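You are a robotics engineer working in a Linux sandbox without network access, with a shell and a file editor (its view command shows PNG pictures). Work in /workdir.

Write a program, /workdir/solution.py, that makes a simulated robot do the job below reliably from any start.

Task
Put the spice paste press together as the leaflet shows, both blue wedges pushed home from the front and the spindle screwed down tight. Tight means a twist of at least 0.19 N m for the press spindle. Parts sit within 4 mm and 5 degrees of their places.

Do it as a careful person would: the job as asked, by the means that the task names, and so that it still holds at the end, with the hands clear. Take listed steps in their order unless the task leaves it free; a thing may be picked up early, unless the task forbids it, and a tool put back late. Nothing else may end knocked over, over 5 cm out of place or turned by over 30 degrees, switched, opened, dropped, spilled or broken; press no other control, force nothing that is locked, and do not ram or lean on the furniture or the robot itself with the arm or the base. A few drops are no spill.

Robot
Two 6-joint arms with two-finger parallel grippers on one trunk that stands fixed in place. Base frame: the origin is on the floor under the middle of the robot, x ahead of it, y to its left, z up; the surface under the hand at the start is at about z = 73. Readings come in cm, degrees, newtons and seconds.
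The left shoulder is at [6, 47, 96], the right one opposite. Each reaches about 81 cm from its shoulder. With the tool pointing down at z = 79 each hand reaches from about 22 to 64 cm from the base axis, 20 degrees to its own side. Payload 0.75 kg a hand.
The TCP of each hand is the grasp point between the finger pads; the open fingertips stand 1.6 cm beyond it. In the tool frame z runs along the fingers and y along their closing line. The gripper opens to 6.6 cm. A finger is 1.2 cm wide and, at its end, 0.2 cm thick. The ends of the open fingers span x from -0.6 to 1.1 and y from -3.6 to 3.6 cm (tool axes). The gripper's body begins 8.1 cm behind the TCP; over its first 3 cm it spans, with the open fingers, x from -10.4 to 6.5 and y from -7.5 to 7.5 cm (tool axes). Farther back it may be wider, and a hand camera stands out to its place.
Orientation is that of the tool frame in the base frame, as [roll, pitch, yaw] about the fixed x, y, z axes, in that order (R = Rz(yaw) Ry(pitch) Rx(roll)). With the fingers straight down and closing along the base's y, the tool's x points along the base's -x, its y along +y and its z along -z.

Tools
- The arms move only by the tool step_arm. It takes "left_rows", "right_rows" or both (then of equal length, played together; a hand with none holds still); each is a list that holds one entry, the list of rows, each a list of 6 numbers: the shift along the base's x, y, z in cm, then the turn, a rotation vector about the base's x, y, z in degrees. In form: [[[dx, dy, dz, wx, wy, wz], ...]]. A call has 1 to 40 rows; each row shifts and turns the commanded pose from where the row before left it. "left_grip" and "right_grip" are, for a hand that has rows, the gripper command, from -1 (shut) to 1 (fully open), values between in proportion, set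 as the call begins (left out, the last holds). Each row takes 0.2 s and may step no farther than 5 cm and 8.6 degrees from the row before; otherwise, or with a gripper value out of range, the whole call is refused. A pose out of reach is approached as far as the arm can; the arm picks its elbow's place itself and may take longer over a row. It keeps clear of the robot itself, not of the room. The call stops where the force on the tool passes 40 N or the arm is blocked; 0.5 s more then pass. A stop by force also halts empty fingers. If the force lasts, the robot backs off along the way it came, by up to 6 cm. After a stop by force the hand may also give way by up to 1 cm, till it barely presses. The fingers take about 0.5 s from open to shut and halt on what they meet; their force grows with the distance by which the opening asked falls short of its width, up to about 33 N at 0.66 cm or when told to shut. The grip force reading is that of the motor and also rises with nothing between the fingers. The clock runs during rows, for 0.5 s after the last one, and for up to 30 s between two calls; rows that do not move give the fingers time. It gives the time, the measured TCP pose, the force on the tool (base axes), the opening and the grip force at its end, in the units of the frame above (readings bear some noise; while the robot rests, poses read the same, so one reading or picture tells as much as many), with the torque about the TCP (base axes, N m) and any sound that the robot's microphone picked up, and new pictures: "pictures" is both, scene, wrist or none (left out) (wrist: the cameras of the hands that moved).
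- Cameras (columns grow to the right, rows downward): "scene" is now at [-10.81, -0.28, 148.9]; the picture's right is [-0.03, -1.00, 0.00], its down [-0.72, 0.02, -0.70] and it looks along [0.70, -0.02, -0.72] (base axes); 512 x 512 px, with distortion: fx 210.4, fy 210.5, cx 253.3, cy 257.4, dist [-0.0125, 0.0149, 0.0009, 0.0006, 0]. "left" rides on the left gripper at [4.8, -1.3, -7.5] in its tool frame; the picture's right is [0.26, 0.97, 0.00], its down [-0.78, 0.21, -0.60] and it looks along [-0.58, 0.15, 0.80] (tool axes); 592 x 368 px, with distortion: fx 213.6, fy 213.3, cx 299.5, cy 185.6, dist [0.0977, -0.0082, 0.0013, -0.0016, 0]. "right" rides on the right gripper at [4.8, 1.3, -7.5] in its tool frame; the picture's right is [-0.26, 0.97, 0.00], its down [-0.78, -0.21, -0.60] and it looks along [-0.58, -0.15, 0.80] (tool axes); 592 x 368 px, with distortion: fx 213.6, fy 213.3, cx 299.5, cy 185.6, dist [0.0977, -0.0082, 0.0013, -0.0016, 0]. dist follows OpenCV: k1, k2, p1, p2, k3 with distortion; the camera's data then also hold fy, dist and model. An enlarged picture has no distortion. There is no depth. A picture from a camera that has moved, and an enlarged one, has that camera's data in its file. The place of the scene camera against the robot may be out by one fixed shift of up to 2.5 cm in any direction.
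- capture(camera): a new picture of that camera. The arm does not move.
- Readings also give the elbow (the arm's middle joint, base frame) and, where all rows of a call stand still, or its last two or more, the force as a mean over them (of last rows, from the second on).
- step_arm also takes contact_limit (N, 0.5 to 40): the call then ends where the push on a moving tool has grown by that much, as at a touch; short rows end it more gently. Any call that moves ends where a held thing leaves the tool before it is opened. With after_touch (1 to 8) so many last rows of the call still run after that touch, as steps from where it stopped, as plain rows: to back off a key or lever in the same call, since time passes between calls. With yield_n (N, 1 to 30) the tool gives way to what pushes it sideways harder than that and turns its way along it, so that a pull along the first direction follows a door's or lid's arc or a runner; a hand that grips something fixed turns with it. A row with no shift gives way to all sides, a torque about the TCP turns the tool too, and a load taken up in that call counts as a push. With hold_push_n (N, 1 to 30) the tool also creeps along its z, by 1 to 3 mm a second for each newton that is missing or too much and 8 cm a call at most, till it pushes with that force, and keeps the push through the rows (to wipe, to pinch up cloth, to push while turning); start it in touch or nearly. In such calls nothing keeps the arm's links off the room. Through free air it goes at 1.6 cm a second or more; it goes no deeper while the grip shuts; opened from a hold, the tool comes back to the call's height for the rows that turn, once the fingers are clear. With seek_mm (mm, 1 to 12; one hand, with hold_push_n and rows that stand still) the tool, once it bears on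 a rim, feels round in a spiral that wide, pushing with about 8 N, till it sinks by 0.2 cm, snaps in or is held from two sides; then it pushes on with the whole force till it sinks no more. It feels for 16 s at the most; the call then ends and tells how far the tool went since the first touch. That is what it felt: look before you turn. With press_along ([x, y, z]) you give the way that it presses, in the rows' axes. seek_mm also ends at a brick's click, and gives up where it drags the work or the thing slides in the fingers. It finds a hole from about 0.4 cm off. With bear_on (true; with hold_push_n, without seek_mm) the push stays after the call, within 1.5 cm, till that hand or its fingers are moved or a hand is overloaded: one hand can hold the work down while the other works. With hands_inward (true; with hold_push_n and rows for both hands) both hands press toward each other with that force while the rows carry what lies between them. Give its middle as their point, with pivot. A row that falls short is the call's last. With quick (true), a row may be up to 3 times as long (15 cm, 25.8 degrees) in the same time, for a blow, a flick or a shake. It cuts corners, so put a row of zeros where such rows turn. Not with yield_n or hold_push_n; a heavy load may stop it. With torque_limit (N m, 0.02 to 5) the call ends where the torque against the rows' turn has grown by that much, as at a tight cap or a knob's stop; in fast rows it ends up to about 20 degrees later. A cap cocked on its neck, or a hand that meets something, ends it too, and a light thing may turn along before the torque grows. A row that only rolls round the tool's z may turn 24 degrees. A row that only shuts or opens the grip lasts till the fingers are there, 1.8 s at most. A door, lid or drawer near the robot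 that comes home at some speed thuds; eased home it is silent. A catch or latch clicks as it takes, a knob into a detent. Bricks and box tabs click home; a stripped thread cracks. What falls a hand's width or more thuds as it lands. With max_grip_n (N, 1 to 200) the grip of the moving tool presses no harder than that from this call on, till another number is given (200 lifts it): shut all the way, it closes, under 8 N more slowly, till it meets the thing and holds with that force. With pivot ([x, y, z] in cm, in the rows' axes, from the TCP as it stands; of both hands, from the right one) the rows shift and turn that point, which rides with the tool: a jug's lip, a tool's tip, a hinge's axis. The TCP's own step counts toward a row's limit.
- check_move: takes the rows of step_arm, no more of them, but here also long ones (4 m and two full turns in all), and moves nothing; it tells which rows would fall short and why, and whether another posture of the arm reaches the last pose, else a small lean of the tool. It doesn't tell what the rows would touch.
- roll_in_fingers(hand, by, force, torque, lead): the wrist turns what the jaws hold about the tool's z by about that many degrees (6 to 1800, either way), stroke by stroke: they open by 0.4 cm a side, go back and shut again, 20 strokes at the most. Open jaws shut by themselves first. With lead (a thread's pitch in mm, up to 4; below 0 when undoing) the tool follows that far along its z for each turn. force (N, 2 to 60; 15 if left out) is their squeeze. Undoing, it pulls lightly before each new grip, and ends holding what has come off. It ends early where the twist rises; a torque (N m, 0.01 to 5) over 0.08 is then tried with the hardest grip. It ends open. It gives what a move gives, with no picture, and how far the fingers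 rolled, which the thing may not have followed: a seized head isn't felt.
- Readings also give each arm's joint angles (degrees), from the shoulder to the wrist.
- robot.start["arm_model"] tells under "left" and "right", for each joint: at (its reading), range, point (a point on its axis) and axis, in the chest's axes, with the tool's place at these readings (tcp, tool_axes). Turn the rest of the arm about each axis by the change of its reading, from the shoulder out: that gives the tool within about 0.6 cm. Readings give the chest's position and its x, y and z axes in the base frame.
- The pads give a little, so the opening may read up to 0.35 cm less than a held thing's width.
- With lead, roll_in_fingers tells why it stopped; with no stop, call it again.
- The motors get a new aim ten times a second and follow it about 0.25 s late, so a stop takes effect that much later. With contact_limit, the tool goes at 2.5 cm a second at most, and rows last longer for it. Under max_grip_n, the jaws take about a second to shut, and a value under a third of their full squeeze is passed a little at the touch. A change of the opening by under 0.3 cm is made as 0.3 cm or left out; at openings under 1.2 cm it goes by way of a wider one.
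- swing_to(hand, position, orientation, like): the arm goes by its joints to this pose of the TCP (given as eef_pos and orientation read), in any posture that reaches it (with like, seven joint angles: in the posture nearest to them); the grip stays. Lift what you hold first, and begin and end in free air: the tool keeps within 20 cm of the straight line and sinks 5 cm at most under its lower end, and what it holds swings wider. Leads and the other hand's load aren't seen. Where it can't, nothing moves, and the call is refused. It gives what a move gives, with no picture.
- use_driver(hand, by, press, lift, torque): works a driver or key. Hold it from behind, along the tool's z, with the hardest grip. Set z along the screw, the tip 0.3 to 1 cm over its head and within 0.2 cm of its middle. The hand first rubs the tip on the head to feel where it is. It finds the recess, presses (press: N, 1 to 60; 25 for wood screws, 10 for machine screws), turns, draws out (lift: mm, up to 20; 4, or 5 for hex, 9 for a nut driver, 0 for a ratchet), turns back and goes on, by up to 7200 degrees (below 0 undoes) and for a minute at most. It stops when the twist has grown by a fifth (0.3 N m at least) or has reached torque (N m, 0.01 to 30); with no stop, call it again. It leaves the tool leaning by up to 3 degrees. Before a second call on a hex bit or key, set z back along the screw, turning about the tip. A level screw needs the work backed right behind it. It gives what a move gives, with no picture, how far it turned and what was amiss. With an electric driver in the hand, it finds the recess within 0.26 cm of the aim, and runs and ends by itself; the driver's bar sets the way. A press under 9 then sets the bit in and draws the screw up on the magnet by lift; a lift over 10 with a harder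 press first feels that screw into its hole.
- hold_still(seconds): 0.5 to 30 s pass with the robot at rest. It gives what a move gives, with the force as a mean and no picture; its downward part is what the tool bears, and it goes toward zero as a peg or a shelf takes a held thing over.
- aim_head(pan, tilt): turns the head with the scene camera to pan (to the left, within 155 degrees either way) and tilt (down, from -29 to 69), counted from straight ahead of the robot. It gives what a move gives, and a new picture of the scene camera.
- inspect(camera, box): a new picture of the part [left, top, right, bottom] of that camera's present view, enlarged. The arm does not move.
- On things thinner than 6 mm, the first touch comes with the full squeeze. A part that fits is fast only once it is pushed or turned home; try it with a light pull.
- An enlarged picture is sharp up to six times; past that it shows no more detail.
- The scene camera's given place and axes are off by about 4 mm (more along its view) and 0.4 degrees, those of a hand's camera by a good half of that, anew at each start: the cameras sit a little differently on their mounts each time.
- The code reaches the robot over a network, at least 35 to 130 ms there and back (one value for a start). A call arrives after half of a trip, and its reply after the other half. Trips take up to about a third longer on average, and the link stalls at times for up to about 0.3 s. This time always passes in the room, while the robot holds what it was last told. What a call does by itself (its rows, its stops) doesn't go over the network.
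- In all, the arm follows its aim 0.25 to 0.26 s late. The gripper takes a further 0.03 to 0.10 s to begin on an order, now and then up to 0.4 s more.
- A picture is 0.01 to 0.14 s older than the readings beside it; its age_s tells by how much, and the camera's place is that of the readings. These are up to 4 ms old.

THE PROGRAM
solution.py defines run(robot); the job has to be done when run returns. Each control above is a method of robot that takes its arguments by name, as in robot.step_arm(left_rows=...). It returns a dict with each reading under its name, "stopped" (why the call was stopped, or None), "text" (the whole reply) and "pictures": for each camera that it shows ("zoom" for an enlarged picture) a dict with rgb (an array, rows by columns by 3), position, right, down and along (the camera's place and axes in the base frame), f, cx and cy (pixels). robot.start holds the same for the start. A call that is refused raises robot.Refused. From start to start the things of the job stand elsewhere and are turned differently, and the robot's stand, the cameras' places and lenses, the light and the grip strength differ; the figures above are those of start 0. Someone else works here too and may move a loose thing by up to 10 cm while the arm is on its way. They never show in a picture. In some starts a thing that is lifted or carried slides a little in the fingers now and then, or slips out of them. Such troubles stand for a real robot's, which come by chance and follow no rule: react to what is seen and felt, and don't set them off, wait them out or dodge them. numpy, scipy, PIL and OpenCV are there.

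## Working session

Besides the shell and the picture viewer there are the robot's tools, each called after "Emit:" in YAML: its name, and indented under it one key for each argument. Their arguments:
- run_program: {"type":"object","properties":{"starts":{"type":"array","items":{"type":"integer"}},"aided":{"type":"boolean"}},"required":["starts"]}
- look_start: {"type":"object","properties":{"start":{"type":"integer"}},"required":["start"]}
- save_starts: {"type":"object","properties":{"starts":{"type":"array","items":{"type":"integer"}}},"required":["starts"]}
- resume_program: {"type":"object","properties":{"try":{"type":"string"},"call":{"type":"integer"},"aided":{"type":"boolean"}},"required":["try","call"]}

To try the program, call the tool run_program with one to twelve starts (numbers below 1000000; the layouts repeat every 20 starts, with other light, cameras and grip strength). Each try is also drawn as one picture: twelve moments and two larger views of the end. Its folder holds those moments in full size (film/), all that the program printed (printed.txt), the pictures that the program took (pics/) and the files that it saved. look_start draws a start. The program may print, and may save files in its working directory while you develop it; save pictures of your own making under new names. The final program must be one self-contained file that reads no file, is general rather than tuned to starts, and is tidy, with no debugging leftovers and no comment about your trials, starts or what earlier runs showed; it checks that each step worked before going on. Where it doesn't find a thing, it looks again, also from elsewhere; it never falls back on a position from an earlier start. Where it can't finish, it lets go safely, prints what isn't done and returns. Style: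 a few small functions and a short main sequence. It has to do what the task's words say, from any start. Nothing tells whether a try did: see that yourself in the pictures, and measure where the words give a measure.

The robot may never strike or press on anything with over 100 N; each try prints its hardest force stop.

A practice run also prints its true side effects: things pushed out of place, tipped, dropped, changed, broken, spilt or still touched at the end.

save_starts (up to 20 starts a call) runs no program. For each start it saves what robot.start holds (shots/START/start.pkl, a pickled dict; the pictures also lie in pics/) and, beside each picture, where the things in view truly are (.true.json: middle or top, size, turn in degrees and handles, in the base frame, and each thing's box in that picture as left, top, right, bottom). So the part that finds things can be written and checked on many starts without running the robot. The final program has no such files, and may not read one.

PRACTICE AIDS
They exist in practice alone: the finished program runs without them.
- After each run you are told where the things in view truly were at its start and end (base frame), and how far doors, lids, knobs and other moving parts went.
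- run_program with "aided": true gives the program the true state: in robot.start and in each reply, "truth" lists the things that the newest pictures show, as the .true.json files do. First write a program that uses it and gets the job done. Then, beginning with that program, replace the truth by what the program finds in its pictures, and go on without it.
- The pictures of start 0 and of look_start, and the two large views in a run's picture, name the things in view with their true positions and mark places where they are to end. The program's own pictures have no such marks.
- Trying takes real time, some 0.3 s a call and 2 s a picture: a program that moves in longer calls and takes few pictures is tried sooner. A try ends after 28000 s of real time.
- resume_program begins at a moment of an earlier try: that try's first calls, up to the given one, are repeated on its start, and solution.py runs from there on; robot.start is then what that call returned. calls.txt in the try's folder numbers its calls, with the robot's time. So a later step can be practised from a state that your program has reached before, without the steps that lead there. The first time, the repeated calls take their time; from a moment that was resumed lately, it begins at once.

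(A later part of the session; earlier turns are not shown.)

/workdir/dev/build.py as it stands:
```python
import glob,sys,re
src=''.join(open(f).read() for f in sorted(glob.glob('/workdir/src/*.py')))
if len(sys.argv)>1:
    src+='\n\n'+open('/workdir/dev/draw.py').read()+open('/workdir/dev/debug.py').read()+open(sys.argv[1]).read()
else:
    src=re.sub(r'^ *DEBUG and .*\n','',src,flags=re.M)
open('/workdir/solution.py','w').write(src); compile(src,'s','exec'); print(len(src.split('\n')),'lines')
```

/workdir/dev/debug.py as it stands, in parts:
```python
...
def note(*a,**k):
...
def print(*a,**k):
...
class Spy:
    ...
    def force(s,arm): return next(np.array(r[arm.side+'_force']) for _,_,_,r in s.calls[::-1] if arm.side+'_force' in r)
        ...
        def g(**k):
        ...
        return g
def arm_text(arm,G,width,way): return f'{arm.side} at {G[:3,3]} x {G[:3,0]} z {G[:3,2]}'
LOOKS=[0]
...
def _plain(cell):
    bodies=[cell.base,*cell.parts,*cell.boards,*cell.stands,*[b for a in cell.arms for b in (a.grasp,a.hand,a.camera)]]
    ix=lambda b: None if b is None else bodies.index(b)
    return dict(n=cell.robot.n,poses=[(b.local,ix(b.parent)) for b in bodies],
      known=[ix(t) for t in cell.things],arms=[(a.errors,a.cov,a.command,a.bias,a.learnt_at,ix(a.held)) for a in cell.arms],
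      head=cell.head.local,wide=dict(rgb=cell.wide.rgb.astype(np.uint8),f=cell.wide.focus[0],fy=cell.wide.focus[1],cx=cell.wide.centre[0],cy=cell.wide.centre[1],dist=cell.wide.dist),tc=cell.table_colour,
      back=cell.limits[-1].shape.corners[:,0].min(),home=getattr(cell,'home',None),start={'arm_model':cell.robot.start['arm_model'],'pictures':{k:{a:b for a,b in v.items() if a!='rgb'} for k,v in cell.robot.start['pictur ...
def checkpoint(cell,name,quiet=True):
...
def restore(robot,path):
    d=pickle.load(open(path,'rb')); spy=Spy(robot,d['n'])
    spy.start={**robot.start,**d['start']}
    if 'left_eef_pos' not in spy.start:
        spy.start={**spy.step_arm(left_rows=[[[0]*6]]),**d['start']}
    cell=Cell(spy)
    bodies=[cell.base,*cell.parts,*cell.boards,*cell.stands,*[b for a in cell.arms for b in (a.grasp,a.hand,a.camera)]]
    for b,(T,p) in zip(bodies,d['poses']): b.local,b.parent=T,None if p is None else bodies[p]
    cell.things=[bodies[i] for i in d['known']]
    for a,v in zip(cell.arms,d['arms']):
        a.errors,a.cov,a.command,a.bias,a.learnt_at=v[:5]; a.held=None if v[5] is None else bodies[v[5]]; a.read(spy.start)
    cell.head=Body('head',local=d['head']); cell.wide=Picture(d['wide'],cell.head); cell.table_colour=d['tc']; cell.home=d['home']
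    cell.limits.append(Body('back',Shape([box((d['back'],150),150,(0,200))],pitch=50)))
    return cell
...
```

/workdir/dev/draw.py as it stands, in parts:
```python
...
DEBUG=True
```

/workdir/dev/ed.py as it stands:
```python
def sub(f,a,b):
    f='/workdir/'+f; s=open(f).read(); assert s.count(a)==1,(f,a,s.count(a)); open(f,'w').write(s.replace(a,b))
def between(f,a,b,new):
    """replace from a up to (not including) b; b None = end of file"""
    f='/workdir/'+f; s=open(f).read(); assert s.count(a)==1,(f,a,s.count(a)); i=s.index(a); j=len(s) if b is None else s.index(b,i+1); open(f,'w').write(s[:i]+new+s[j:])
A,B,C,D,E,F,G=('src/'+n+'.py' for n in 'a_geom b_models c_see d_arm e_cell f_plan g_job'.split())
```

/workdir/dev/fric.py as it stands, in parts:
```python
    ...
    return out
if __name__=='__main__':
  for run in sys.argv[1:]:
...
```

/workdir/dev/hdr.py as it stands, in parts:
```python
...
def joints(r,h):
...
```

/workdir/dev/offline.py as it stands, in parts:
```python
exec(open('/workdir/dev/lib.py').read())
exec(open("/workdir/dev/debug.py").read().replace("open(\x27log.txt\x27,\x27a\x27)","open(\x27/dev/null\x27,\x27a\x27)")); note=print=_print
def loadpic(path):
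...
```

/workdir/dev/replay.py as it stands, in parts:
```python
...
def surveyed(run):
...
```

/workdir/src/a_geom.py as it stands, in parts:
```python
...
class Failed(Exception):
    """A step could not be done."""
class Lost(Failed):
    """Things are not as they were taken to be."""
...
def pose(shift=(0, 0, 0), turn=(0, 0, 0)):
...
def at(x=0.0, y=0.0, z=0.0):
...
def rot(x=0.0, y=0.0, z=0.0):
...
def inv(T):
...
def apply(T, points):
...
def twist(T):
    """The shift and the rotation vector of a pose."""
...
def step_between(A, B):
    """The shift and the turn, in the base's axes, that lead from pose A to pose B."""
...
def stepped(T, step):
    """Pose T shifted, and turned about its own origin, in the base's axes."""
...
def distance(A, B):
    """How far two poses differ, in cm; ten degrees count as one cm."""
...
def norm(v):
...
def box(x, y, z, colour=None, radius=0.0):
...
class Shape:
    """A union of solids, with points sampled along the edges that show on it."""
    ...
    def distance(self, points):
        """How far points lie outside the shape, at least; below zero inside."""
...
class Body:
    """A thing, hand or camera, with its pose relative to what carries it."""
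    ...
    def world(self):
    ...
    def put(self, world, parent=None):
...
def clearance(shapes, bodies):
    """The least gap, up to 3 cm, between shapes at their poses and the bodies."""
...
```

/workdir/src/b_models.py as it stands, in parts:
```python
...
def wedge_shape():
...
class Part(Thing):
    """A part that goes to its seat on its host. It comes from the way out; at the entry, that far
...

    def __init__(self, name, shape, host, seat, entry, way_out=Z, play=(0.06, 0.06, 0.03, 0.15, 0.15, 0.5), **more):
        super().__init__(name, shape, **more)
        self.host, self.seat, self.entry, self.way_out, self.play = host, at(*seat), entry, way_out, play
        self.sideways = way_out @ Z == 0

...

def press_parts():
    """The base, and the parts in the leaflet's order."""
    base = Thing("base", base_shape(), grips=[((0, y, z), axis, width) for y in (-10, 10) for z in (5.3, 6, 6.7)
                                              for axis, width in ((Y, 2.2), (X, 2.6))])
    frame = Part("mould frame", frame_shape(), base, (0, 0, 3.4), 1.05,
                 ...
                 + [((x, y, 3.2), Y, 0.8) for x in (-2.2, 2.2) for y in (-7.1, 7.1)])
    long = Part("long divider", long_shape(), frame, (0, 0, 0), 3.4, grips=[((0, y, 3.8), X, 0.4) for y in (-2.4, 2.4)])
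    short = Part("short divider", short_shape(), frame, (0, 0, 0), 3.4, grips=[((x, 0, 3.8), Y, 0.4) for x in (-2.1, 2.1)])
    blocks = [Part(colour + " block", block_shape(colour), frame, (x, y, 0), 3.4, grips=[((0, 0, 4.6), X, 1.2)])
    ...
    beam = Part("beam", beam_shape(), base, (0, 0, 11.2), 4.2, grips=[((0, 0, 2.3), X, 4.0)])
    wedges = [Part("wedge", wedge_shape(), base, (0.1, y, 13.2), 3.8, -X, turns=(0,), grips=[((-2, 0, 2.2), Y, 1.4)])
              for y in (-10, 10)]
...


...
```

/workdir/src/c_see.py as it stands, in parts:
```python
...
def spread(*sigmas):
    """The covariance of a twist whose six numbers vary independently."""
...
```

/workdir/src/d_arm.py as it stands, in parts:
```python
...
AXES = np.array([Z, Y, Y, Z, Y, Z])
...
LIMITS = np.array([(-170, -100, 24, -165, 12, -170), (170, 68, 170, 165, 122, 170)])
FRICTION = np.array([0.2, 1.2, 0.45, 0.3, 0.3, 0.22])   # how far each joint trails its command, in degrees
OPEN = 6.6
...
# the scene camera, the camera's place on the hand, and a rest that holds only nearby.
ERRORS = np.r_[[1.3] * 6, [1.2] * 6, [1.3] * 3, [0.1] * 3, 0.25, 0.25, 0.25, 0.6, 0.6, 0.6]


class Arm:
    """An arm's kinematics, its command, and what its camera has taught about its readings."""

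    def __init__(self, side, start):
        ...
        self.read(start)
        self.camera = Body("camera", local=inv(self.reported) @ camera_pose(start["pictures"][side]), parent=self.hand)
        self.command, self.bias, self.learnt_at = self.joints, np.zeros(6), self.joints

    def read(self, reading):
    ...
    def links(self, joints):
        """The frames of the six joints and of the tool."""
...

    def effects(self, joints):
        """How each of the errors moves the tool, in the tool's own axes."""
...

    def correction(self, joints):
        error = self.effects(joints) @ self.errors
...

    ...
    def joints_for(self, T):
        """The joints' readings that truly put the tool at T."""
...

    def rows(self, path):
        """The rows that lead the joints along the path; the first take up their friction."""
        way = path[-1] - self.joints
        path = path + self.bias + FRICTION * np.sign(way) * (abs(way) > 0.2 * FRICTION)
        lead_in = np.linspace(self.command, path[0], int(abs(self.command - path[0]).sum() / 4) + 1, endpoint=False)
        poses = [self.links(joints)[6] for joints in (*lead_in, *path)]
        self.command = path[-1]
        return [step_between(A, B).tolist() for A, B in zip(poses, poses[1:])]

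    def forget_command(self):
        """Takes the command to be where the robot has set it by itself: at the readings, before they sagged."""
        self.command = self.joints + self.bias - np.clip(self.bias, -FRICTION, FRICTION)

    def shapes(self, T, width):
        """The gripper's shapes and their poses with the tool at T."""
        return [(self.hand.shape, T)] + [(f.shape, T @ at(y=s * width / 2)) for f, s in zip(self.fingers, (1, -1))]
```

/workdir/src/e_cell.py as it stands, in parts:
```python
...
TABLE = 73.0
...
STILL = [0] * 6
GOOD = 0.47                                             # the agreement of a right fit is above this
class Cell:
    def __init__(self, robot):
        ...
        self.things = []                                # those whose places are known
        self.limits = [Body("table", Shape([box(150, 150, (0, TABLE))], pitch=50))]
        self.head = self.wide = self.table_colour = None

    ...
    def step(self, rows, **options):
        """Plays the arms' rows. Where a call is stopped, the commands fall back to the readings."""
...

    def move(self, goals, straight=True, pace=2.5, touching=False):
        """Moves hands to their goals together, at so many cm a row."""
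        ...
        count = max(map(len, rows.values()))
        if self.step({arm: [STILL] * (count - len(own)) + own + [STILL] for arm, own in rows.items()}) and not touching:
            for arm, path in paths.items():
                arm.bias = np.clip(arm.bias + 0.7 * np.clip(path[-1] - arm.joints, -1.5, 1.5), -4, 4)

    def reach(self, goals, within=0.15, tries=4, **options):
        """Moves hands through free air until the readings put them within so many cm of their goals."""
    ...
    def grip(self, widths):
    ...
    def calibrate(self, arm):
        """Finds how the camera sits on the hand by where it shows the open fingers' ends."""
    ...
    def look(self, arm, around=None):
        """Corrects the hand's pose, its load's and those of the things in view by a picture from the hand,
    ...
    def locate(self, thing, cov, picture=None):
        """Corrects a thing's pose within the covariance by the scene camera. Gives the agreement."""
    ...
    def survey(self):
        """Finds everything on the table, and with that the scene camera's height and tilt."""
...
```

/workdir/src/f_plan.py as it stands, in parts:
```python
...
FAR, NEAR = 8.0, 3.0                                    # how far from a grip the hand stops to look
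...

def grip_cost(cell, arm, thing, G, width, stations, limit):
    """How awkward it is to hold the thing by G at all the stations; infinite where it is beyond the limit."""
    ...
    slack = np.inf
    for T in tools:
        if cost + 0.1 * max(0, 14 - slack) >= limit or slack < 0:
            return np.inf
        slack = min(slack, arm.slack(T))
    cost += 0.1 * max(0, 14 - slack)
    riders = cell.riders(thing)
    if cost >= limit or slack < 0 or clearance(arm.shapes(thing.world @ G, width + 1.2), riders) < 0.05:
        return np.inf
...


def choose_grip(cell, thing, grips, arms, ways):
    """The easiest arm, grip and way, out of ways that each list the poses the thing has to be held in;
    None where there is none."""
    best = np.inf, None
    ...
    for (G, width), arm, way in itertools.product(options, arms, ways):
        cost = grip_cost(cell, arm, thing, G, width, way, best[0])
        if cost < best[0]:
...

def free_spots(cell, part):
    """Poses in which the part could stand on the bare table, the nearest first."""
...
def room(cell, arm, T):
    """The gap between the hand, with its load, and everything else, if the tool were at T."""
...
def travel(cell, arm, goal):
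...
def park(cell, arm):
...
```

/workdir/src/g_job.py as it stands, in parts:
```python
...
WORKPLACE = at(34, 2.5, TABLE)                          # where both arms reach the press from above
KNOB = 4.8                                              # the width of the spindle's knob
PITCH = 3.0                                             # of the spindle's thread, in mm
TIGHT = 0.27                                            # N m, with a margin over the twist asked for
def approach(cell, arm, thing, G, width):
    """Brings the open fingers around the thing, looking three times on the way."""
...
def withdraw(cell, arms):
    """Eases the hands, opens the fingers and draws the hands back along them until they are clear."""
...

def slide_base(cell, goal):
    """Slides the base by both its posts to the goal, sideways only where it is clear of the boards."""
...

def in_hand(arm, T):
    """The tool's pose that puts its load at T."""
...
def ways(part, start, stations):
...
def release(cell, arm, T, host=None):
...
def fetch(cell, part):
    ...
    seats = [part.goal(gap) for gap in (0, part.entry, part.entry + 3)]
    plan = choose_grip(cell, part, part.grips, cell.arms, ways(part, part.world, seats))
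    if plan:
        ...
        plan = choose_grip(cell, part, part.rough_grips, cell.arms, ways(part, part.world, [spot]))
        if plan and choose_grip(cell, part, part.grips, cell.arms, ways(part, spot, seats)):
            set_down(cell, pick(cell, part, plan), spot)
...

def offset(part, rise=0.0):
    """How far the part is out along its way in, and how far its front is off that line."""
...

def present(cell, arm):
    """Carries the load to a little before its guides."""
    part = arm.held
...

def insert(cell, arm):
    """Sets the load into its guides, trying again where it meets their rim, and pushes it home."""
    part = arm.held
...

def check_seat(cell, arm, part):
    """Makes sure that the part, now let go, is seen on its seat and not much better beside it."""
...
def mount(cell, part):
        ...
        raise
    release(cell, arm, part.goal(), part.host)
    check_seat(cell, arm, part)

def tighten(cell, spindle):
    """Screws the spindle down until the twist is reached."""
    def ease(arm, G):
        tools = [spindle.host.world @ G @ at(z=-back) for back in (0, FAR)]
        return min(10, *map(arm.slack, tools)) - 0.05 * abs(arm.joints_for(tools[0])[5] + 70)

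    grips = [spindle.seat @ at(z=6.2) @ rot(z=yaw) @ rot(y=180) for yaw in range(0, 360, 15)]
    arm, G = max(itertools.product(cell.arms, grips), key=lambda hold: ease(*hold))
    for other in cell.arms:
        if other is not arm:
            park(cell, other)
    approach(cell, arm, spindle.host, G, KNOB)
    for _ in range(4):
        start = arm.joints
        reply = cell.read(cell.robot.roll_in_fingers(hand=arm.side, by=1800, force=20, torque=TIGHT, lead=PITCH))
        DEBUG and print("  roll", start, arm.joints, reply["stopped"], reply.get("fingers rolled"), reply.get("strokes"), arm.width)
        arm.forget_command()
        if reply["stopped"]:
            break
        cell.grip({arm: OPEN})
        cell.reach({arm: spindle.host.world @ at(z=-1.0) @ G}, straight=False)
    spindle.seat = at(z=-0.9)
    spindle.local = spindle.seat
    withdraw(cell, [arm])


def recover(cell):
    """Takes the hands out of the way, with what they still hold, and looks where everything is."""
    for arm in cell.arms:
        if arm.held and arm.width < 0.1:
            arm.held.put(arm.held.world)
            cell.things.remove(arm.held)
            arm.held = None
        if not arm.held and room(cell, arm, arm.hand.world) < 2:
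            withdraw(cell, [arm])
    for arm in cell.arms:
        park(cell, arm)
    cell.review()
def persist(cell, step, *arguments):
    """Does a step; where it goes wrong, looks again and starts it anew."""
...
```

```bash
cd /workdir; cp -r src /tmp/src_028; cat > /tmp/e.py <<'E'
exec(open('/workdir/dev/ed.py').read())
sub(D,"FRICTION = np.array([0.2, 1.2, 0.45, 0.3, 0.3, 0.22])   # how far each joint trails its command, in degrees",
      "FRICTION = np.array([0.12, 1.25, 0.3, 0.12, 0.13, 0.1])  # how far each joint trails its command, in degrees")
sub(D,"0.25, 0.25, 0.25, 0.6, 0.6, 0.6]\n","""0.25, 0.25, 0.25, 0.6, 0.6, 0.6]
# What else keeps an arm from its command: an offset of the commanded pose, and each joint's sag.
OFFSET = np.r_[[0.5] * 3, [0.7] * 3, np.zeros(6)]
SAG = np.r_[np.zeros(6), 0.3, 1, 1, 0.7, 1, 0.5]
""")
sub(D,"        self.command, self.bias, self.learnt_at = self.joints, np.zeros(6), self.joints\n",
"""        self.command, self.learnt_at = self.reported, self.joints
        self.trail, self.trail_cov = np.zeros(12), np.diag((OFFSET + SAG) ** 2)
""")
between(D,"    def effects(self, joints):","    def correction(",'''    def jacobian(self, joints):
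        """How a degree of each joint moves the tool, in the base's axes."""
        frames = self.links(joints)
        axes = np.einsum("nij,nj->ni", frames[:6, :3, :3], AXES)
        return np.c_[np.radians(np.cross(axes, frames[6, :3, 3] - frames[:6, :3, 3])), axes].T

    def effects(self, joints):
        """How each of the errors moves the tool, in the tool's own axes."""
        J, R = self.jacobian(joints), self.links(joints)[6, :3, :3]
        turns = np.r_[R.T @ J[:3], R.T @ J[3:]]
        levers = (np.cross(J[3:].T, 10 * R[:, 2])[:, 2] - np.degrees(J[2])) / (40, 40, 30, 10, 10, 10)
        return np.c_[turns, turns * levers, np.r_[R.T, np.zeros((3, 3))], np.eye(6, 3), np.eye(6)]

''')
between(D,"    def rows(self, path):","    def shapes(",'''    def rows(self, path):
        """The rows that lead the joints along the path; the first take up their friction."""
        poses = [stepped(self.links(joints + self.trail[6:] + FRICTION * senses(path))[6], self.trail[:6]) for joints in path]
        lead_in, count = step_between(self.command, poses[0]), int(distance(self.command, poses[0]) / 0.7) + 1
        poses = [stepped(self.command, lead_in * k / count) for k in range(count)] + poses
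        self.command = poses[-1]
        return [step_between(A, B).tolist() for A, B in itertools.pairwise(poses)]

    def learn_trail(self, path):
        """Learns how the arm trails its command from where it has ended after the path, in free air."""
        J, way = self.jacobian(self.joints), norm(path[-1] - path[0])
        H = np.c_[np.eye(6), J]
        cov = self.trail_cov + np.diag(OFFSET ** 2 * (0.002 + 0.0001 * way) + SAG ** 2 * (0.0025 + 0.0007 * way))
        noise = spread(*[0.08] * 6) + J @ spread(*FRICTION * np.where(senses(path), 0.15, 0.7)) @ J.T
        gain = cov @ H.T @ np.linalg.inv(H @ cov @ H.T + noise)
        self.trail = self.trail + gain @ step_between(self.reported, self.links(path[-1])[6])
        self.trail_cov = cov - gain @ H @ cov

    def forget_command(self):
        """Takes the command to be where the robot has set it by itself, at the readings."""
        self.command, self.trail_cov = self.reported, self.trail_cov + np.diag(OFFSET ** 2)

''')
sub(D,"class Arm:\n",'''def senses(path):
    """Which way each joint turns along the path; zero where it is not worth a move."""
    way = path[-1] - path[0]
    return np.sign(way) * (abs(way) > np.maximum(0.15 * FRICTION, 0.05))


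class Arm:
''')
sub(E,"                arm.bias = np.clip(arm.bias + 0.7 * np.clip(path[-1] - arm.joints, -1.5, 1.5), -4, 4)\n","                arm.learn_trail(path)\n")
sub('dev/debug.py',"(a.errors,a.cov,a.command,a.bias,a.learnt_at,","(a.errors,a.cov,a.command,(a.trail,a.trail_cov),a.learnt_at,")
sub('dev/debug.py',"a.errors,a.cov,a.command,a.bias,a.learnt_at=v[:5];","a.errors,a.cov,a.command,tr,a.learnt_at=v[:5]; a.trail,a.trail_cov=tr if len(tr)==2 else (a.trail,a.trail_cov);")
E
python3 /tmp/e.py; cat dev/lib.py; cat > /tmp/t.py <<'E'
exec(open('/workdir/dev/offline.py').read())
start=pickle.load(open('/workdir/shots/0/start.pkl','rb')); a=Arm('left',start); j=np.array([-50,30,60,20,70,-30.])
frames = a.links(j); tcp, R = frames[6, :3, 3], frames[6, :3, :3]
axes = np.einsum("nij,nj->ni", frames[:6, :3, :3], AXES)
turns = np.c_[np.radians(np.cross(axes, tcp - frames[:6, :3, 3])) @ R, axes @ R].T
levers = -np.cross(axes, tcp - 10 * R[:, 2] - frames[:6, :3, 3])[:, 2] / (40, 40, 30, 10, 10, 10)
print(abs(np.c_[turns,turns*levers]-a.effects(j)[:,:12]).max())
E
python3 /tmp/t.py; grep -v "look@" runs/028_start7/log.txt | cut -c1-250 | head -40
```

```text
import sys,pickle,json,time,glob,os
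sys.path.insert(0,'/workdir/dev')
for f in sorted(glob.glob('/workdir/src/*.py')): exec(compile(open(f).read(),f,'exec'))
from mont import mont
np.set_printoptions(precision=2,suppress=True,linewidth=170)
exec(open('/workdir/dev/draw.py').read())
1.6653345369377348e-16
camera left [ 4.5  -1.09 -6.98] 0.5
camera right [ 4.68  1.27 -7.21] 0.49
base 1.2 board 1.57 board 1.52 mould 1.34 spind 1.28 beam 1.39 red b 1.29 red b 1.26 black 1.27 black 1.25 wedge 1.45 wedge 1.39 press 1.13 long  1.2 short 1.07 
== surveyed: call 8 t=82s
grip base left at [-0.25 10.    6.45] x [0.71 0.   0.71] z [ 0.71  0.   -0.71] cost 1.24
grip base right at [  0.3  -10.     5.47] x [-0.87  0.   -0.5 ] z [ 0.5   0.   -0.87] cost 0.60
   !! call 30 step_arm ["left hand out of reach, approached as far as the arm can: row 18 (row 18: the arm would meet the robot's body; short by 1.2 cm and 0.0 degrees)"]
   !! call 31 step_arm ["left hand out of reach, approached as far as the arm can: row 3 (row 3: the arm would meet the robot's body; short by 0.5 cm and 1.0 degrees)"]
   !! call 32 step_arm ['stops so far: 1, the hardest at 40 N', "stopped in row 3 (left hand): the force on the tool passed its limit at 40 N (the readings are from after the stop) (hand on the robot's body); the commanded pose is now the measured on
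   !! call 35 step_arm ["left hand out of reach, approached as far as the arm can: row 2 (row 2: the arm would meet the robot's body; short by 0.9 cm and 0.0 degrees)", 'stops so far: 1, the hardest at 40 N']
   !! call 36 step_arm ["left hand out of reach, approached as far as the arm can: row 2 (row 2: the arm would meet the robot's body; short by 1.6 cm and 0.0 degrees)", 'stops so far: 1, the hardest at 40 N']
   !! call 37 step_arm ["left hand out of reach, approached as far as the arm can: row 1 (row 1: the arm would meet the robot's body; short by 1.4 cm and 1.0 degrees)", 'stops so far: 1, the hardest at 40 N']
Looking again: stopped in row 3 (left hand): the force on the tool passed its limit at 40 N (the readings are from after the stop) (hand on the robot's body)
== lost: call 37 t=161s
   !! call 40 step_arm ['stops so far: 2, the hardest at 40 N', "stopped in row 1 (left hand): the arm was blocked (hand on the robot's body); the commanded pose is now the measured one"]
Looking again: stopped in row 1 (left hand): the arm was blocked (hand on the robot's body)
== lost: call 40 t=164s
gone: []
grip base left at [0.   9.7  6.17] x [ 0.    0.87 -0.5 ] z [ 0.   -0.5  -0.87] cost 0.60
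grip base right at [  0.3  -10.     5.47] x [-0.87  0.   -0.5 ] z [ 0.5   0.   -0.87] cost 0.60
slid [(array([ 0.53,  0.24,  0.09,  0.1 , -0.41,  0.96]), 2.58), (array([ 0.69,  0.03,  0.37, -0.34, -0.61,  1.31]), 2.18)]
   !! call 90 step_arm ['stops so far: 3, the hardest at 43 N', 'stopped in row 5 (right hand): the force on the tool passed its limit at 43 N (the readings are from after the stop); the commanded pose is now the measured one']
Looking again: stopped in row 5 (right hand): the force on the tool passed its limit at 43 N (the readings are from after the stop)
== lost: call 94 t=289s
gone: []
grip base left at [0.   9.7  6.17] x [ 0.    0.87 -0.5 ] z [ 0.   -0.5  -0.87] cost 0.60
grip base right at [ -0.3  -10.     5.47] x [ 0.87  0.   -0.5 ] z [-0.5   0.   -0.87] cost 0.60
slid [(array([ 0.33, -0.16,  0.24, -0.38, -0.94, -0.  ]), 2.58), (array([ 0.4 , -0.01,  0.44,  0.16, -0.45, -0.58]), 2.18)]
   !! call 135 step_arm ['stops so far: 4, the hardest at 43 N', 'stopped in row 7 (right hand): the force on the tool passed its limit at 40 N (the readings are from after the stop); the commanded pose is now the measured one']
Looking again: stopped in row 7 (right hand): the force on the tool passed its limit at 40 N (the readings are from after the stop)
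== lost: call 139 t=400s
gone: []
grip base left at [0.   9.7  6.17] x [ 0.    0.87 -0.5 ] z [ 0.   -0.5  -0.87] cost 0.60
Looking again: the left camera does not show what it should
== lost: call 155 t=450s
gone: ['base']
base 0.0 Looking again: the base was not found
== lost: call 169 t=481s
Traceback (most recent call last):
  File "solution.py", line 1410, in run
```

```bash
cd /workdir; grep -h "seat " runs/028_start*/log.txt | awk '{print $2}' | tr '\n' ' '; echo; for s in 1 2 3 5; do grep -E "^grip|  seat|== mounted" runs/028_start$s/log.txt | cut -c1-120 | awk '/^grip/{g=$0} /seat/{s=$0} /mounted/{print g, s}' | cut -c6-150; echo; done | head -60
```

```text
0.78 0.83 0.58 0.68 0.66 0.55 0.69 0.83 0.78 0.76 0.79 0.75 0.58 0.75 0.66 0.56 0.84 0.75 0.72 0.73 0.76 0.76 0.83 0.59 0.76 0.64 0.64 0.62 0.84 0.75 0.27 0.27 0.72 0.75 0.75 0.84 0.73 0.61 0.67 0.57 0.60 0.77 0.82 0.57 0.71 0.57 0.53 0.55 0.83 0.77 0.76 0.75 0.69 0.83 0.83 
mould frame left at [-4.8   2.15  3.2 ] x [0. 1. 0.] z [ 0.  0. -1.] cost 0.00   seat 0.78
long divider left at [ 0.   -2.75  3.8 ] x [0. 1. 0.] z [ 0.  0. -1.] cost 0.70   seat 0.83
short divider left at [-2.45  0.    3.8 ] x [1. 0. 0.] z [ 0.  0. -1.] cost 0.72   seat 0.58
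red block right at [0.   0.34 4.69] x [ 0.   -0.97 -0.26] z [ 0.    0.26 -0.97] cost 2.12   seat 0.68
red block right at [ 0.   -0.35  4.55] x [0.   0.99 0.13] z [ 0.    0.13 -0.99] cost 1.67   seat 0.66
black block right at [ 0.   -0.35  4.6 ] x [0. 1. 0.] z [ 0.  0. -1.] cost 1.39   seat 0.55
black block right at [ 0.   -0.35  4.6 ] x [0. 1. 0.] z [ 0.  0. -1.] cost 1.55   seat 0.69
pressure plate right at [ 0.   -0.35  2.85] x [0. 1. 0.] z [ 0.  0. -1.] cost 0.30   seat 0.83
beam right at [ 0.   -0.35  2.3 ] x [0. 1. 0.] z [ 0.  0. -1.] cost 1.59   seat 0.78

mould frame left at [-4.8  -2.85  3.2 ] x [0. 1. 0.] z [ 0.  0. -1.] cost 0.00   seat 0.76
long divider left at [ 0.   -2.75  3.8 ] x [0. 1. 0.] z [ 0.  0. -1.] cost 0.70   seat 0.79
short divider left at [2.45 0.   3.8 ] x [-1.  0.  0.] z [ 0.  0. -1.] cost 0.70   seat 0.75
red block right at [0.   0.32 4.73] x [ 0.   -0.92 -0.38] z [ 0.    0.38 -0.92] cost 2.09   seat 0.58
red block right at [ 0.   -0.35  4.55] x [0.   0.99 0.13] z [ 0.    0.13 -0.99] cost 1.70   seat 0.75
black block right at [ 0.   -0.35  4.6 ] x [0. 1. 0.] z [ 0.  0. -1.] cost 1.57   seat 0.66
black block right at [0.   0.35 4.6 ] x [ 0. -1.  0.] z [ 0.  0. -1.] cost 1.46   seat 0.56
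pressure plate right at [ 0.   -0.35  2.85] x [0. 1. 0.] z [ 0.  0. -1.] cost 0.30   seat 0.84
beam right at [ 0.   -0.35  2.25] x [0.   0.99 0.13] z [ 0.    0.13 -0.99] cost 1.77   seat 0.75
wedge left at [-2.32  0.    2.07] x [0.92 0.   0.38] z [ 0.38  0.   -0.92] cost 2.30   seat 0.72
wedge left at [-1.65  0.    2.2 ] x [-1.  0.  0.] z [ 0.  0. -1.] cost 1.60   seat 0.73
spindle left at [ 0.   -0.32  6.53] x [ 0.    0.92 -0.38] z [ 0.   -0.38 -0.92] cost 0.45   seat 0.76

mould frame left at [-4.8  -2.85  3.2 ] x [0. 1. 0.] z [ 0.  0. -1.] cost 0.00   seat 0.76
long divider left at [ 0.   -2.75  3.8 ] x [0. 1. 0.] z [ 0.  0. -1.] cost 0.70   seat 0.83
short divider left at [-2.45  0.    3.8 ] x [1. 0. 0.] z [ 0.  0. -1.] cost 0.70   seat 0.59
red block right at [0.   0.34 4.69] x [ 0.   -0.97 -0.26] z [ 0.    0.26 -0.97] cost 1.96   seat 0.76
red block right at [0.   0.35 4.65] x [ 0.   -0.99 -0.13] z [ 0.    0.13 -0.99] cost 1.72   seat 0.64
black block right at [ 0.   -0.35  4.6 ] x [0. 1. 0.] z [ 0.  0. -1.] cost 1.45   seat 0.64
black block right at [ 0.   -0.35  4.6 ] x [0. 1. 0.] z [ 0.  0. -1.] cost 1.48   seat 0.62
pressure plate right at [ 0.   -0.35  2.85] x [0. 1. 0.] z [ 0.  0. -1.] cost 0.30   seat 0.84
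beam right at [ 0.   -0.35  2.3 ] x [0. 1. 0.] z [ 0.  0. -1.] cost 1.53   seat 0.75
wedge left at [-2.25  0.    1.95] x [0.71 0.   0.71] z [ 0.71  0.   -0.71] cost 2.64   seat 0.27 free 0.40 [-0.25 -0.28 -0.9  -0.88  6.07 -2.98]
wedge left at [-1.65  0.    2.2 ] x [-1.  0.  0.] z [ 0.  0. -1.] cost 1.60   seat 0.72
spindle left at [ 0.   -0.32  6.53] x [ 0.    0.92 -0.38] z [ 0.   -0.38 -0.92] cost 0.45   seat 0.75

mould frame left at [-4.8  -2.85  3.2 ] x [0. 1. 0.] z [ 0.  0. -1.] cost 0.00   seat 0.77
long divider left at [ 0.   -2.75  3.8 ] x [0. 1. 0.] z [ 0.  0. -1.] cost 0.70   seat 0.82
short divider left at [-2.45  0.    3.8 ] x [1. 0. 0.] z [ 0.  0. -1.] cost 0.70   seat 0.57
red block right at [0.   0.32 4.73] x [ 0.   -0.92 -0.38] z [ 0.    0.38 -0.92] cost 2.13   seat 0.71
red block right at [ 0.   -0.35  4.55] x [0.   0.99 0.13] z [ 0.    0.13 -0.99] cost 1.86   seat 0.57
black block right at [ 0.   -0.35  4.6 ] x [0. 1. 0.] z [ 0.  0. -1.] cost 1.57   seat 0.53
black block right at [ 0.   -0.35  4.6 ] x [0. 1. 0.] z [ 0.  0. -1.] cost 1.50   seat 0.55
pressure plate right at [ 0.   -0.35  2.85] x [0. 1. 0.] z [ 0.  0. -1.] cost 0.32   seat 0.83
beam right at [0.   0.35 2.35] x [ 0.   -0.99 -0.13] z [ 0.    0.13 -0.99] cost 1.65   seat 0.77
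wedge left at [-1.66  0.    2.29] x [-0.97  0.   -0.26] z [ 0.26  0.   -0.97] cost 2.03   seat 0.76
wedge left at [-1.65  0.    2.2 ] x [-1.  0.  0.] z [ 0.  0. -1.] cost 1.60   seat 0.75
spindle left at [ 0.   -0.32  6.53] x [ 0.    0.92 -0.38] z [ 0.   -0.38 -0.92] cost 0.45   seat 0.69
```

```bash
cd /workdir; cat > /tmp/e.py <<'E'
exec(open('/workdir/dev/ed.py').read())
between(B,"    def __init__(self, name, shape, host, seat, entry","def press_parts",'''    way_out, leeway = Z, 0.45                           # it counts as home within the leeway

    def __init__(self, name, shape, host, seat, entry, play=(0.06, 0.06, 0.03, 0.15, 0.15, 0.5), **more):
        super().__init__(name, shape, **more)
        self.host, self.seat, self.entry, self.play = host, at(*seat), entry, play

    def goal(self, gap=0.0):
        """The pose so far before the seat."""
        return self.host.world @ self.seat @ at(*gap * self.way_out)

    def lead_in(self, held_at):
        """The poses, from its seat, by which it goes into its guides when held at that point."""
        return [at(z=self.entry + 0.35), at(z=self.entry - 0.7)]


class Divider(Part):
    def lead_in(self, held_at):
        """The held end dips into its slot and is laid against the wall; then the other end follows."""
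        half = self.shape.corners.max(0) * (1, 1, 0)
        end = np.sign(held_at) * (half == half.max())
        tilt = rot(*np.cross(Z, end) * np.degrees(0.35 / half.max()))
        steps = (0.7, -0.15, tilt), (-0.1, -0.15, tilt), (-0.1, 0.2, tilt), (-0.7, 0.15, rot())
        return [at(*Z * (self.entry + rise) + shift * end) @ turn for rise, shift, turn in steps]


class Wedge(Part):
    way_out, leeway = -X, 0.25

    def lead_in(self, held_at):
        """The tip, held low, is set on the beam and slides along it into the post."""
        tilt = at(x=2.9) @ rot(y=10) @ at(x=-2.9)
        return [at(-self.entry - gap, 0, rise) @ tilt for gap, rise in ((0.45, 0.35), (0.45, -0.35), (-0.75, -0.35))]


''')
sub(B,'long = Part("long','long = Divider("long'); sub(B,'short = Part("short','short = Divider("short')
sub(B,'''Part("wedge", wedge_shape(), base, (0.1, y, 13.2), 3.8, -X, turns''','''Wedge("wedge", wedge_shape(), base, (0.1, y, 13.2), 3.8, turns''')
sub(E,'''        self.limits = [Body("table", Shape([box(150, 150, (0, TABLE))], pitch=50))]
''','''        self.limits = [Body("table", Shape([box(150, 150, (0, TABLE))], pitch=50)),
                       Body("robot", Shape([box((-40, 22), 60, (0, 82))], pitch=50))]
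''')
# planning margin
sub(F,"def grip_cost(cell, arm, thing, G, width, stations, limit):","def grip_cost(cell, arm, thing, G, width, stations, spare, limit):")
sub(F,'''    for T in tools:
        if cost + 0.1 * max(0, 14 - slack) >= limit or slack < 0:
            return np.inf
        slack = min(slack, arm.slack(T))
    cost += 0.1 * max(0, 14 - slack)
    riders = cell.riders(thing)
    if cost >= limit or slack < 0 or clearance(''','''    for k, T in enumerate(tools):
        own = arm.slack(T) if cost < limit else -1
        slack = min(slack, own)
        if cost + 0.1 * max(0, 14 - slack) >= limit or own < spare * (2 <= k < len(stations)):
            return np.inf
    cost += 0.1 * max(0, 14 - slack)
    riders = cell.riders(thing)
    if clearance(''')
sub(F,'''def choose_grip(cell, thing, grips, arms, ways):
    """The easiest arm, grip and way, out of ways that each list the poses the thing has to be held in;
    None where there is none."""''','''def choose_grip(cell, thing, grips, arms, ways, spare=0):
    """The easiest arm, grip and way, out of ways that each list the poses the thing has to be held in;
    None where there is none. From the third pose on, the joints have so many degrees to spare."""''')
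sub(F,"grip_cost(cell, arm, thing, G, width, way, best[0])","grip_cost(cell, arm, thing, G, width, way, spare, best[0])")

between(G,"def slide_base(cell, goal):","def in_hand(",'''def drag(cell, arms, goal):
    """Slides the base to the goal, each of the arms holding the post on its side."""
    base, holds = cell.base, {}
    for arm in arms:
        grips = [grip for grip in base.grips if grip[0][1] * arm.shoulder[1] > 0]
        plan = choose_grip(cell, base, grips, [arm], [[base.world, goal]])
        if not plan:
            raise Failed("no way was found to hold the base")
        _, holds[arm], width, _ = plan
        approach(cell, arm, base, holds[arm], width)
    cell.grip({arm: 0 for arm in arms})
    try:
        for _ in range(3):
            cell.move({arm: goal @ G for arm, G in holds.items()}, pace=1.5, touching=True)
            DEBUG and note("slid", [(step_between(goal @ G, arm.hand.world), arm.width, cell.robot.force(arm)) for arm, G in holds.items()])
            if all(distance(arm.hand.world, goal @ G) < 1.2 for arm, G in holds.items()):
                break
    finally:
        posts = np.array([apply(arm.hand.world @ inv(G), (0, G[1, 3], 0)) for arm, G in holds.items()])
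        across = posts[0] - posts[-1] if len(arms) > 1 else base.world[:3, 1]
        turn = rot(z=np.degrees(np.arctan2(-across[0], across[1])))
        base.put(at(*posts.mean(0)[:2], TABLE) @ turn @ at(y=-np.mean([G[1, 3] for G in holds.values()])))
        withdraw(cell, arms)
    if cell.locate(base, spread(1, 1, 0, 0, 0, 5)) < GOOD:
        raise Lost("the base did not follow the hands")
    DEBUG and note("  base off", step_between(goal, base.world))


def slide_base(cell, goal):
    """Slides the base to the goal: to and fro with both hands, and sideways, clear of the boards, with one."""
    for _ in range(5):
        way = step_between(cell.base.world, goal)
        if abs(way[1]) > 1.8 and cell.base.world[0, 3] < WORKPLACE[0, 3] + 3:
            arm = max(cell.arms, key=lambda arm: arm.shoulder[1] * way[1])
            drag(cell, [arm], at(y=way[1]) @ cell.base.world)
        elif abs(way[0]) > 2 or abs(way[5]) > 8:
            drag(cell, cell.arms, at(y=-way[1] * (abs(way[1]) > 1.8)) @ goal)
        else:
            return
    raise Failed("the base could not be moved")


''')
sub(G,"    plan = choose_grip(cell, part, part.grips, cell.arms, ways(part, part.world, seats))","    plan = choose_grip(cell, part, part.grips, cell.arms, ways(part, part.world, seats), STEADY)")
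sub(G,"ways(part, spot, seats)):","ways(part, spot, seats), STEADY):")
sub(G,"KNOB = 4.8 ","STEADY = 10                                             # degrees that the joints keep from their limits at a seat\nKNOB = 4.8 ")
between(G,"def offset(part, rise=0.0):","def check_seat(",'''def offset(part, target):
    """How far the part's front is from the target pose: along the way that it comes from, and across."""
    corners = part.shape.corners
    moved = apply(inv(target) @ part.world, corners) - corners
    front = moved[corners @ part.way_out < (corners @ part.way_out).min() + 0.5]
    out = front @ part.way_out
    return out.max(), norm(front - out[:, None] * part.way_out).max()


def align(cell, arm, local, within, tries):
    """Holds the load at a pose that is given from its seat, looking and correcting until it is there."""
    part = arm.held
    for _ in range(tries):
        cell.reach({arm: in_hand(arm, part.goal() @ local)}, within=0.1 + 0.5 * within, tries=3, pace=1.5)
        cell.look(arm, (part.goal() @ local)[:3, 3])
        out, off = offset(part, part.goal() @ local)
        DEBUG and note("  align %s: out %.2f off %.2f" % (local[:3, 3], out, off), twist(inv(part.goal() @ local) @ part.world))
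        if off < within and abs(out) < within + 0.15:
            break


def push(cell, arm, G, poses):
    """Leads the load, held by G, toward poses that are given from its seat, one after the other.
    Gives how far out it is seen to be then."""
    part = arm.held
    for local in poses:
        cell.move({arm: part.goal() @ local @ G}, pace=0.4, touching=True)
    cell.look(arm, part.goal()[:3, 3])
    DEBUG and note("  push %s: out %.2f off %.2f" % (local[:3, 3], *offset(part, part.goal())), twist(inv(part.goal()) @ part.world), cell.robot.force(arm))
    return offset(part, part.goal())[0]


def push_home(cell, arm, out):
    """Pushes the load along its guides in short steps; where it sticks, eases off and leans it another way."""
    part = arm.held
    G = inv(part.world) @ arm.hand.world
    for lean in (0, 0), (0.3, 0.3), (-0.3, -0.3), (0.3, -0.3), (-0.3, 0.3):
        aside = at(*np.insert(lean, abs(part.way_out).argmax(), 0))
        back, before = [out + 0.5] if any(lean) else [], np.inf
        while out < before - 0.35:
            before, out = out, push(cell, arm, G, [aside @ at(*gap * part.way_out) for gap in (*back, out - 1.0)])
            back = []
            if out < part.leeway:
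                return True
    return False


def present(cell, arm, hover):
    """Carries the load to a little above the pose, given from its seat, in which it meets its guides."""
    part = arm.held
    rises = np.arange(2.0, 13)
    tight = [rise for rise in rises if room(cell, arm, in_hand(arm, part.goal() @ at(z=rise) @ hover)) < 1.6]
    top = max(tight, default=rises[0] - 1) + 1
    travel(cell, arm, in_hand(arm, part.goal() @ at(z=top) @ hover))
    cell.look(arm, (part.goal() @ at(z=top) @ hover)[:3, 3])
    for rise in np.linspace(top, 1.2, int(top / 5) + 2)[:-1]:
        align(cell, arm, at(z=rise) @ hover, 0.35, 3)
    align(cell, arm, at(z=0.9) @ hover, 0.25, 2)


def insert(cell, arm):
    """Sets the load into its guides, trying again where it meets their rim, and pushes it home."""
    part = arm.held
    hover, *steps = part.lead_in((inv(part.world) @ arm.hand.world)[:3, 3])
    present(cell, arm, hover)
    try:
        for attempt in range(10):
            aside = at(*0.02 * attempt * apply(rot(z=140 * attempt), Y))
            align(cell, arm, aside @ hover, 0.12, 3)
            out = push(cell, arm, inv(part.world) @ arm.hand.world, [aside @ step for step in steps])
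            if out < part.entry - 0.25 and push_home(cell, arm, out):
                DEBUG and print(f"{part.name[:5]}:{attempt + 1}", end=" ")
                return
            back_out(cell, arm)
        raise Lost(f"the {part.name} did not go in")
    except Lost:
        back_out(cell, arm)
        raise


def back_out(cell, arm):
    part = arm.held
    way = part.goal(part.entry + 0.9)[:3, 3] - part.goal(offset(part, part.goal())[0])[:3, 3]
    cell.move({arm: at(*way) @ arm.hand.world}, pace=1.0, touching=True)


''')
between(G,"    present(cell, arm)\n    try:","    release(cell, arm, part.goal(), part.host)","    insert(cell, arm)\n")
between(G,"def tighten(cell, spindle):","def recover(",'''def tighten(cell, spindle):
    """Screws the spindle down, stroke by stroke, until it resists with more than the twist asked for."""
    def hold(arm):
        """The upright grip on the knob's flats that leaves the wrist room for a stroke."""
        grips = [at(z=5.9) @ rot(z=yaw + 90) @ rot(y=180) for yaw in spindle.turns]
        return min(grips, key=lambda G: abs(arm.joints_for(spindle.goal() @ G)[5] + STROKE / 2))

    arm = max(cell.arms, key=lambda arm: arm.slack(spindle.goal() @ hold(arm) @ at(z=-FAR)))
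    for other in cell.arms:
        if other is not arm:
            park(cell, other)
    approach(cell, arm, spindle, hold(arm), KNOB)
    for stroke in range(12):
        cell.grip({arm: 0})
        start, width = arm.joints, arm.width
        try:
            for k in range(2):
                cell.move({arm: at(z=-0.12) @ arm.hand.world @ rot(z=STROKE / 2)}, straight=False, pace=1.8, touching=True, torque_limit=TIGHT)
                DEBUG and note("  turned", arm.joints, cell.robot.last[arm.side + "_wrist_torque"], cell.robot.force(arm), arm.width)
        except Lost as stop:
            print(stop, arm.joints - start, cell.robot.last[arm.side + "_wrist_torque"])
            for k in range(4):
                cell.step({arm: [[0, 0, 0, *1.0 * arm.command[:3, 2]], STILL, STILL, STILL, STILL]})
                print(arm.joints[5] - start[5], cell.robot.last[arm.side + "_wrist_torque"])
            break
        finally:
            turned = arm.joints[5] - start[5]
            spindle.seat = spindle.local = spindle.local @ pose(-Z * PITCH * turned / 360, -Z * turned)
        cell.grip({arm: OPEN})
        cell.reach({arm: spindle.goal() @ hold(arm)}, within=0.3, straight=False, pace=4.5)
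        cell.look(arm, spindle.world[:3, 3])
        DEBUG and note("stroke", stroke, width, round(turned), twist(spindle.seat), twist(spindle.local))
        cell.reach({arm: spindle.world @ hold(arm)}, within=0.2)
    withdraw(cell, [arm])


''')
sub(G,"PITCH = 3.0                                             # of the spindle's thread, in mm","PITCH = 0.3                                             # of the spindle's thread\nSTROKE = 240                                            # degrees")
sub(E,"def move(self, goals, straight=True, pace=2.5, touching=False):","def move(self, goals, straight=True, pace=2.5, touching=False, **options):")
sub(E,"for arm, own in rows.items()}) and not touching:","for arm, own in rows.items()}, **options) and not touching:")
E
python3 /tmp/e.py; cat > dev/t2.py <<'E'
@guarded
def run(robot,spy):
    cell=spy[0]=Cell(Spy(robot))
    for arm in cell.arms: park(cell,arm); cell.calibrate(arm)
    cell.survey(); note()
    cell.home=cell.base.world
    checkpoint(cell,'surveyed')
    persist(cell,slide_base,WORKPLACE)
    checkpoint(cell,'slid')
    for part in cell.parts[-4:]:
        persist(cell,mount,part); checkpoint(cell,'mounted '+part.name)
    persist(cell,tighten,cell.parts[-1]); checkpoint(cell,'tight')
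    persist(cell,slide_base,cell.home); checkpoint(cell,'back')
    for arm in cell.arms: park(cell,arm)
E
cat > dev/plan.py <<'E'
exec(open('/workdir/dev/replay.py').read())
def plan_all(cell,work=None):
    work=WORKPLACE if work is None else work
    home=cell.base.world; base=cell.base
    def slide(goal):
        for arm in cell.arms:
            t=time.time(); p=choose_grip(cell,base,[g for g in base.grips if g[0][1]*arm.shoulder[1]>0],[arm],[[base.world,goal]]); print('   ',p is not None,round(time.time()-t,1))
        base.put(goal)
    mid=at(x=work[0,3]-home[0,3])@home
    slide(mid); slide(work)
    for part in cell.parts:
        t=time.time()
        seats=[part.goal(g) for g in (0,part.entry,part.entry+3)]
        p=choose_grip(cell,part,part.grips,cell.arms,ways(part,part.world,seats),STEADY)
        if not p:
            for spot in free_spots(cell,part):
                p=choose_grip(cell,part,part.rough_grips,cell.arms,ways(part,part.world,[spot]))
                if p and choose_grip(cell,part,part.grips,cell.arms,ways(part,spot,seats),STEADY): print('  via',twist(spot)); break
            else: print('NO WAY',part.name)
        print('   ',round(time.time()-t,1))
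        part.put(part.goal(),part.host)
    slide(mid); slide(home)
if __name__=='__main__':
    plan_all(surveyed(sys.argv[1]))
E
(python3 dev/plan.py 028_start7 | paste - - | cut -c1-150) & (python3 dev/plan.py 028_start3 > /tmp/p3.txt); wait; grep -E "wedge|NO|via|False|red" /tmp/p3.txt
```

```text
base 1.2 board 1.57 board 1.52 mould 1.34 spind 1.28 beam 1.39 red b 1.29 red b 1.26 black 1.27 black 1.25 wedge 1.45 wedge 1.39 press 1.13 long  1.2 
    True 0.2	grip base right at [  0.3  -10.     5.47] x [-0.87  0.   -0.5 ] z [ 0.5   0.   -0.87] cost 0.60
    True 0.2	grip base left at [0.   9.7  6.17] x [ 0.    0.87 -0.5 ] z [ 0.   -0.5  -0.87] cost 0.60
    True 0.3	grip base right at [ -0.3  -10.     5.47] x [ 0.87  0.   -0.5 ] z [-0.5   0.   -0.87] cost 0.60
    True 0.3	grip mould frame left at [ 1.88 -7.1   3.33] x [ 0.92  0.   -0.38] z [-0.38  0.   -0.92] cost 0.62
grip mould frame left at [-4.8  -2.85  3.2 ] x [0. 1. 0.] z [ 0.  0. -1.] cost 0.00	  via [40. 30. 73.  0.  0.  0.]
    1.3	grip long divider left at [ 0.   -2.75  3.8 ] x [0. 1. 0.] z [ 0.  0. -1.] cost 0.82
    0.5	grip short divider left at [2.45 0.   3.8 ] x [-1.  0.  0.] z [ 0.  0. -1.] cost 0.76
    0.8	grip red block right at [0.   0.34 4.69] x [ 0.   -0.97 -0.26] z [ 0.    0.26 -0.97] cost 1.91
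    0.3	grip red block right at [ 0.   -0.35  4.55] x [0.   0.99 0.13] z [ 0.    0.13 -0.99] cost 1.61
    0.2	grip black block right at [ 0.   -0.35  4.6 ] x [0. 1. 0.] z [ 0.  0. -1.] cost 1.39
    0.2	grip black block right at [ 0.   -0.35  4.6 ] x [0. 1. 0.] z [ 0.  0. -1.] cost 1.39
    0.4	grip pressure plate right at [0.28 0.   2.64] x [-0.79  0.    0.61] z [-0.61  0.   -0.79] cost 1.37
grip pressure plate right at [ 0.   -0.35  2.85] x [0. 1. 0.] z [ 0.  0. -1.] cost 0.30	  via [ 40. -34.  73.   0.   0.   0.]
    0.3	grip beam right at [ 0.   -0.35  2.3 ] x [0. 1. 0.] z [ 0.  0. -1.] cost 2.38
    0.2	grip wedge left at [-1.68  0.    2.33] x [-0.92  0.   -0.38] z [ 0.38  0.   -0.92] cost 2.15
    0.2	grip wedge left at [-1.68  0.    2.33] x [-0.92  0.   -0.38] z [ 0.38  0.   -0.92] cost 2.15
    0.3	grip spindle left at [ 0.   -0.25  6.65] x [ 0.    0.71 -0.71] z [ 0.   -0.71 -0.71] cost 1.65
    0.2	grip base left at [0.   9.82 5.6 ] x [ 0.    0.5  -0.87] z [ 0.   -0.87 -0.5 ] cost 1.36
    True 0.9	grip base right at [ 0.   -9.82  5.6 ] x [ 0.   -0.5  -0.87] z [ 0.    0.87 -0.5 ] cost 1.46
    True 0.8	    False 0.4
grip base right at [ 0.   -9.82  5.6 ] x [ 0.   -0.5  -0.87] z [ 0.    0.87 -0.5 ] cost 2.02	    True 0.6
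base 1.21 board 1.59 board 1.52 mould 1.35 spind 1.29 beam 1.39 red b 1.45 red b 1.36 black 1.4 black 1.35 wedge 1.47 wedge 1.36 press 1.11 long  1.14 short 1.12 
grip red block right at [0.   0.34 4.69] x [ 0.   -0.97 -0.26] z [ 0.    0.26 -0.97] cost 1.91
grip red block right at [ 0.   -0.35  4.55] x [0.   0.99 0.13] z [ 0.    0.13 -0.99] cost 1.61
  via [ 34. -26.  73.   0.   0.   0.]
grip wedge left at [-1.68  0.    2.33] x [-0.92  0.   -0.38] z [ 0.38  0.   -0.92] cost 2.63
grip wedge left at [-1.65  0.    2.2 ] x [-1.  0.  0.] z [ 0.  0. -1.] cost 1.60
```

```bash
cd /workdir; cat > /tmp/e.py <<'E'
exec(open('/workdir/dev/ed.py').read())
sub(G,'''    base, holds = cell.base, {}
    for arm in arms:
        grips = [grip for grip in base.grips if grip[0][1] * arm.shoulder[1] > 0]
        plan = choose_grip(cell, base, grips, [arm], [[base.world, goal]])
        if not plan:
            raise Failed("no way was found to hold the base")
        _, holds[arm], width, _ = plan
        approach(cell, arm, base, holds[arm], width)
''','''    base, holds = cell.base, {}
    goal, plans = plan_drag(cell, arms, goal)
    for arm, G, width, _ in plans:
        approach(cell, arm, base, G, width)
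        holds[arm] = G
''')
sub(G,'''def drag(cell, arms, goal):
    """Slides the base to the goal, each''','''def plan_drag(cell, arms, goal):
    """The farthest pose toward the goal that the arms can slide the base to in one grip, and their plans."""
    base = cell.base
    for share in (1, 0.8, 0.6, 0.4):
        end = stepped(base.world, share * step_between(base.world, goal))
        plans = [choose_grip(cell, base, [grip for grip in base.grips if grip[0][1] * arm.shoulder[1] > 0], [arm], [[base.world, end]])
                 for arm in arms]
        if all(plans):
            return end, plans
    raise Failed("no way was found to hold the base")


def drag(cell, arms, goal):
    """Slides the base toward the goal, each''')
sub('dev/debug.py',"z {G[:3,2]}'","z {G[:3,2]} q {arm.joints_for(way[0]@G).round()} {arm.joints_for(way[min(2,len(way)-1)]@G).round()}'")
E
python3 /tmp/e.py; cat > dev/t3.py <<'E'
@guarded
def run(robot,spy):
    cell=spy[0]=Cell(Spy(robot))
    for arm in cell.arms: park(cell,arm); cell.calibrate(arm)
    cell.survey(); note()
    cell.home=cell.base.world
    checkpoint(cell,'surveyed')
E
python3 dev/build.py dev/t3.py
```

```text
1518 lines
```

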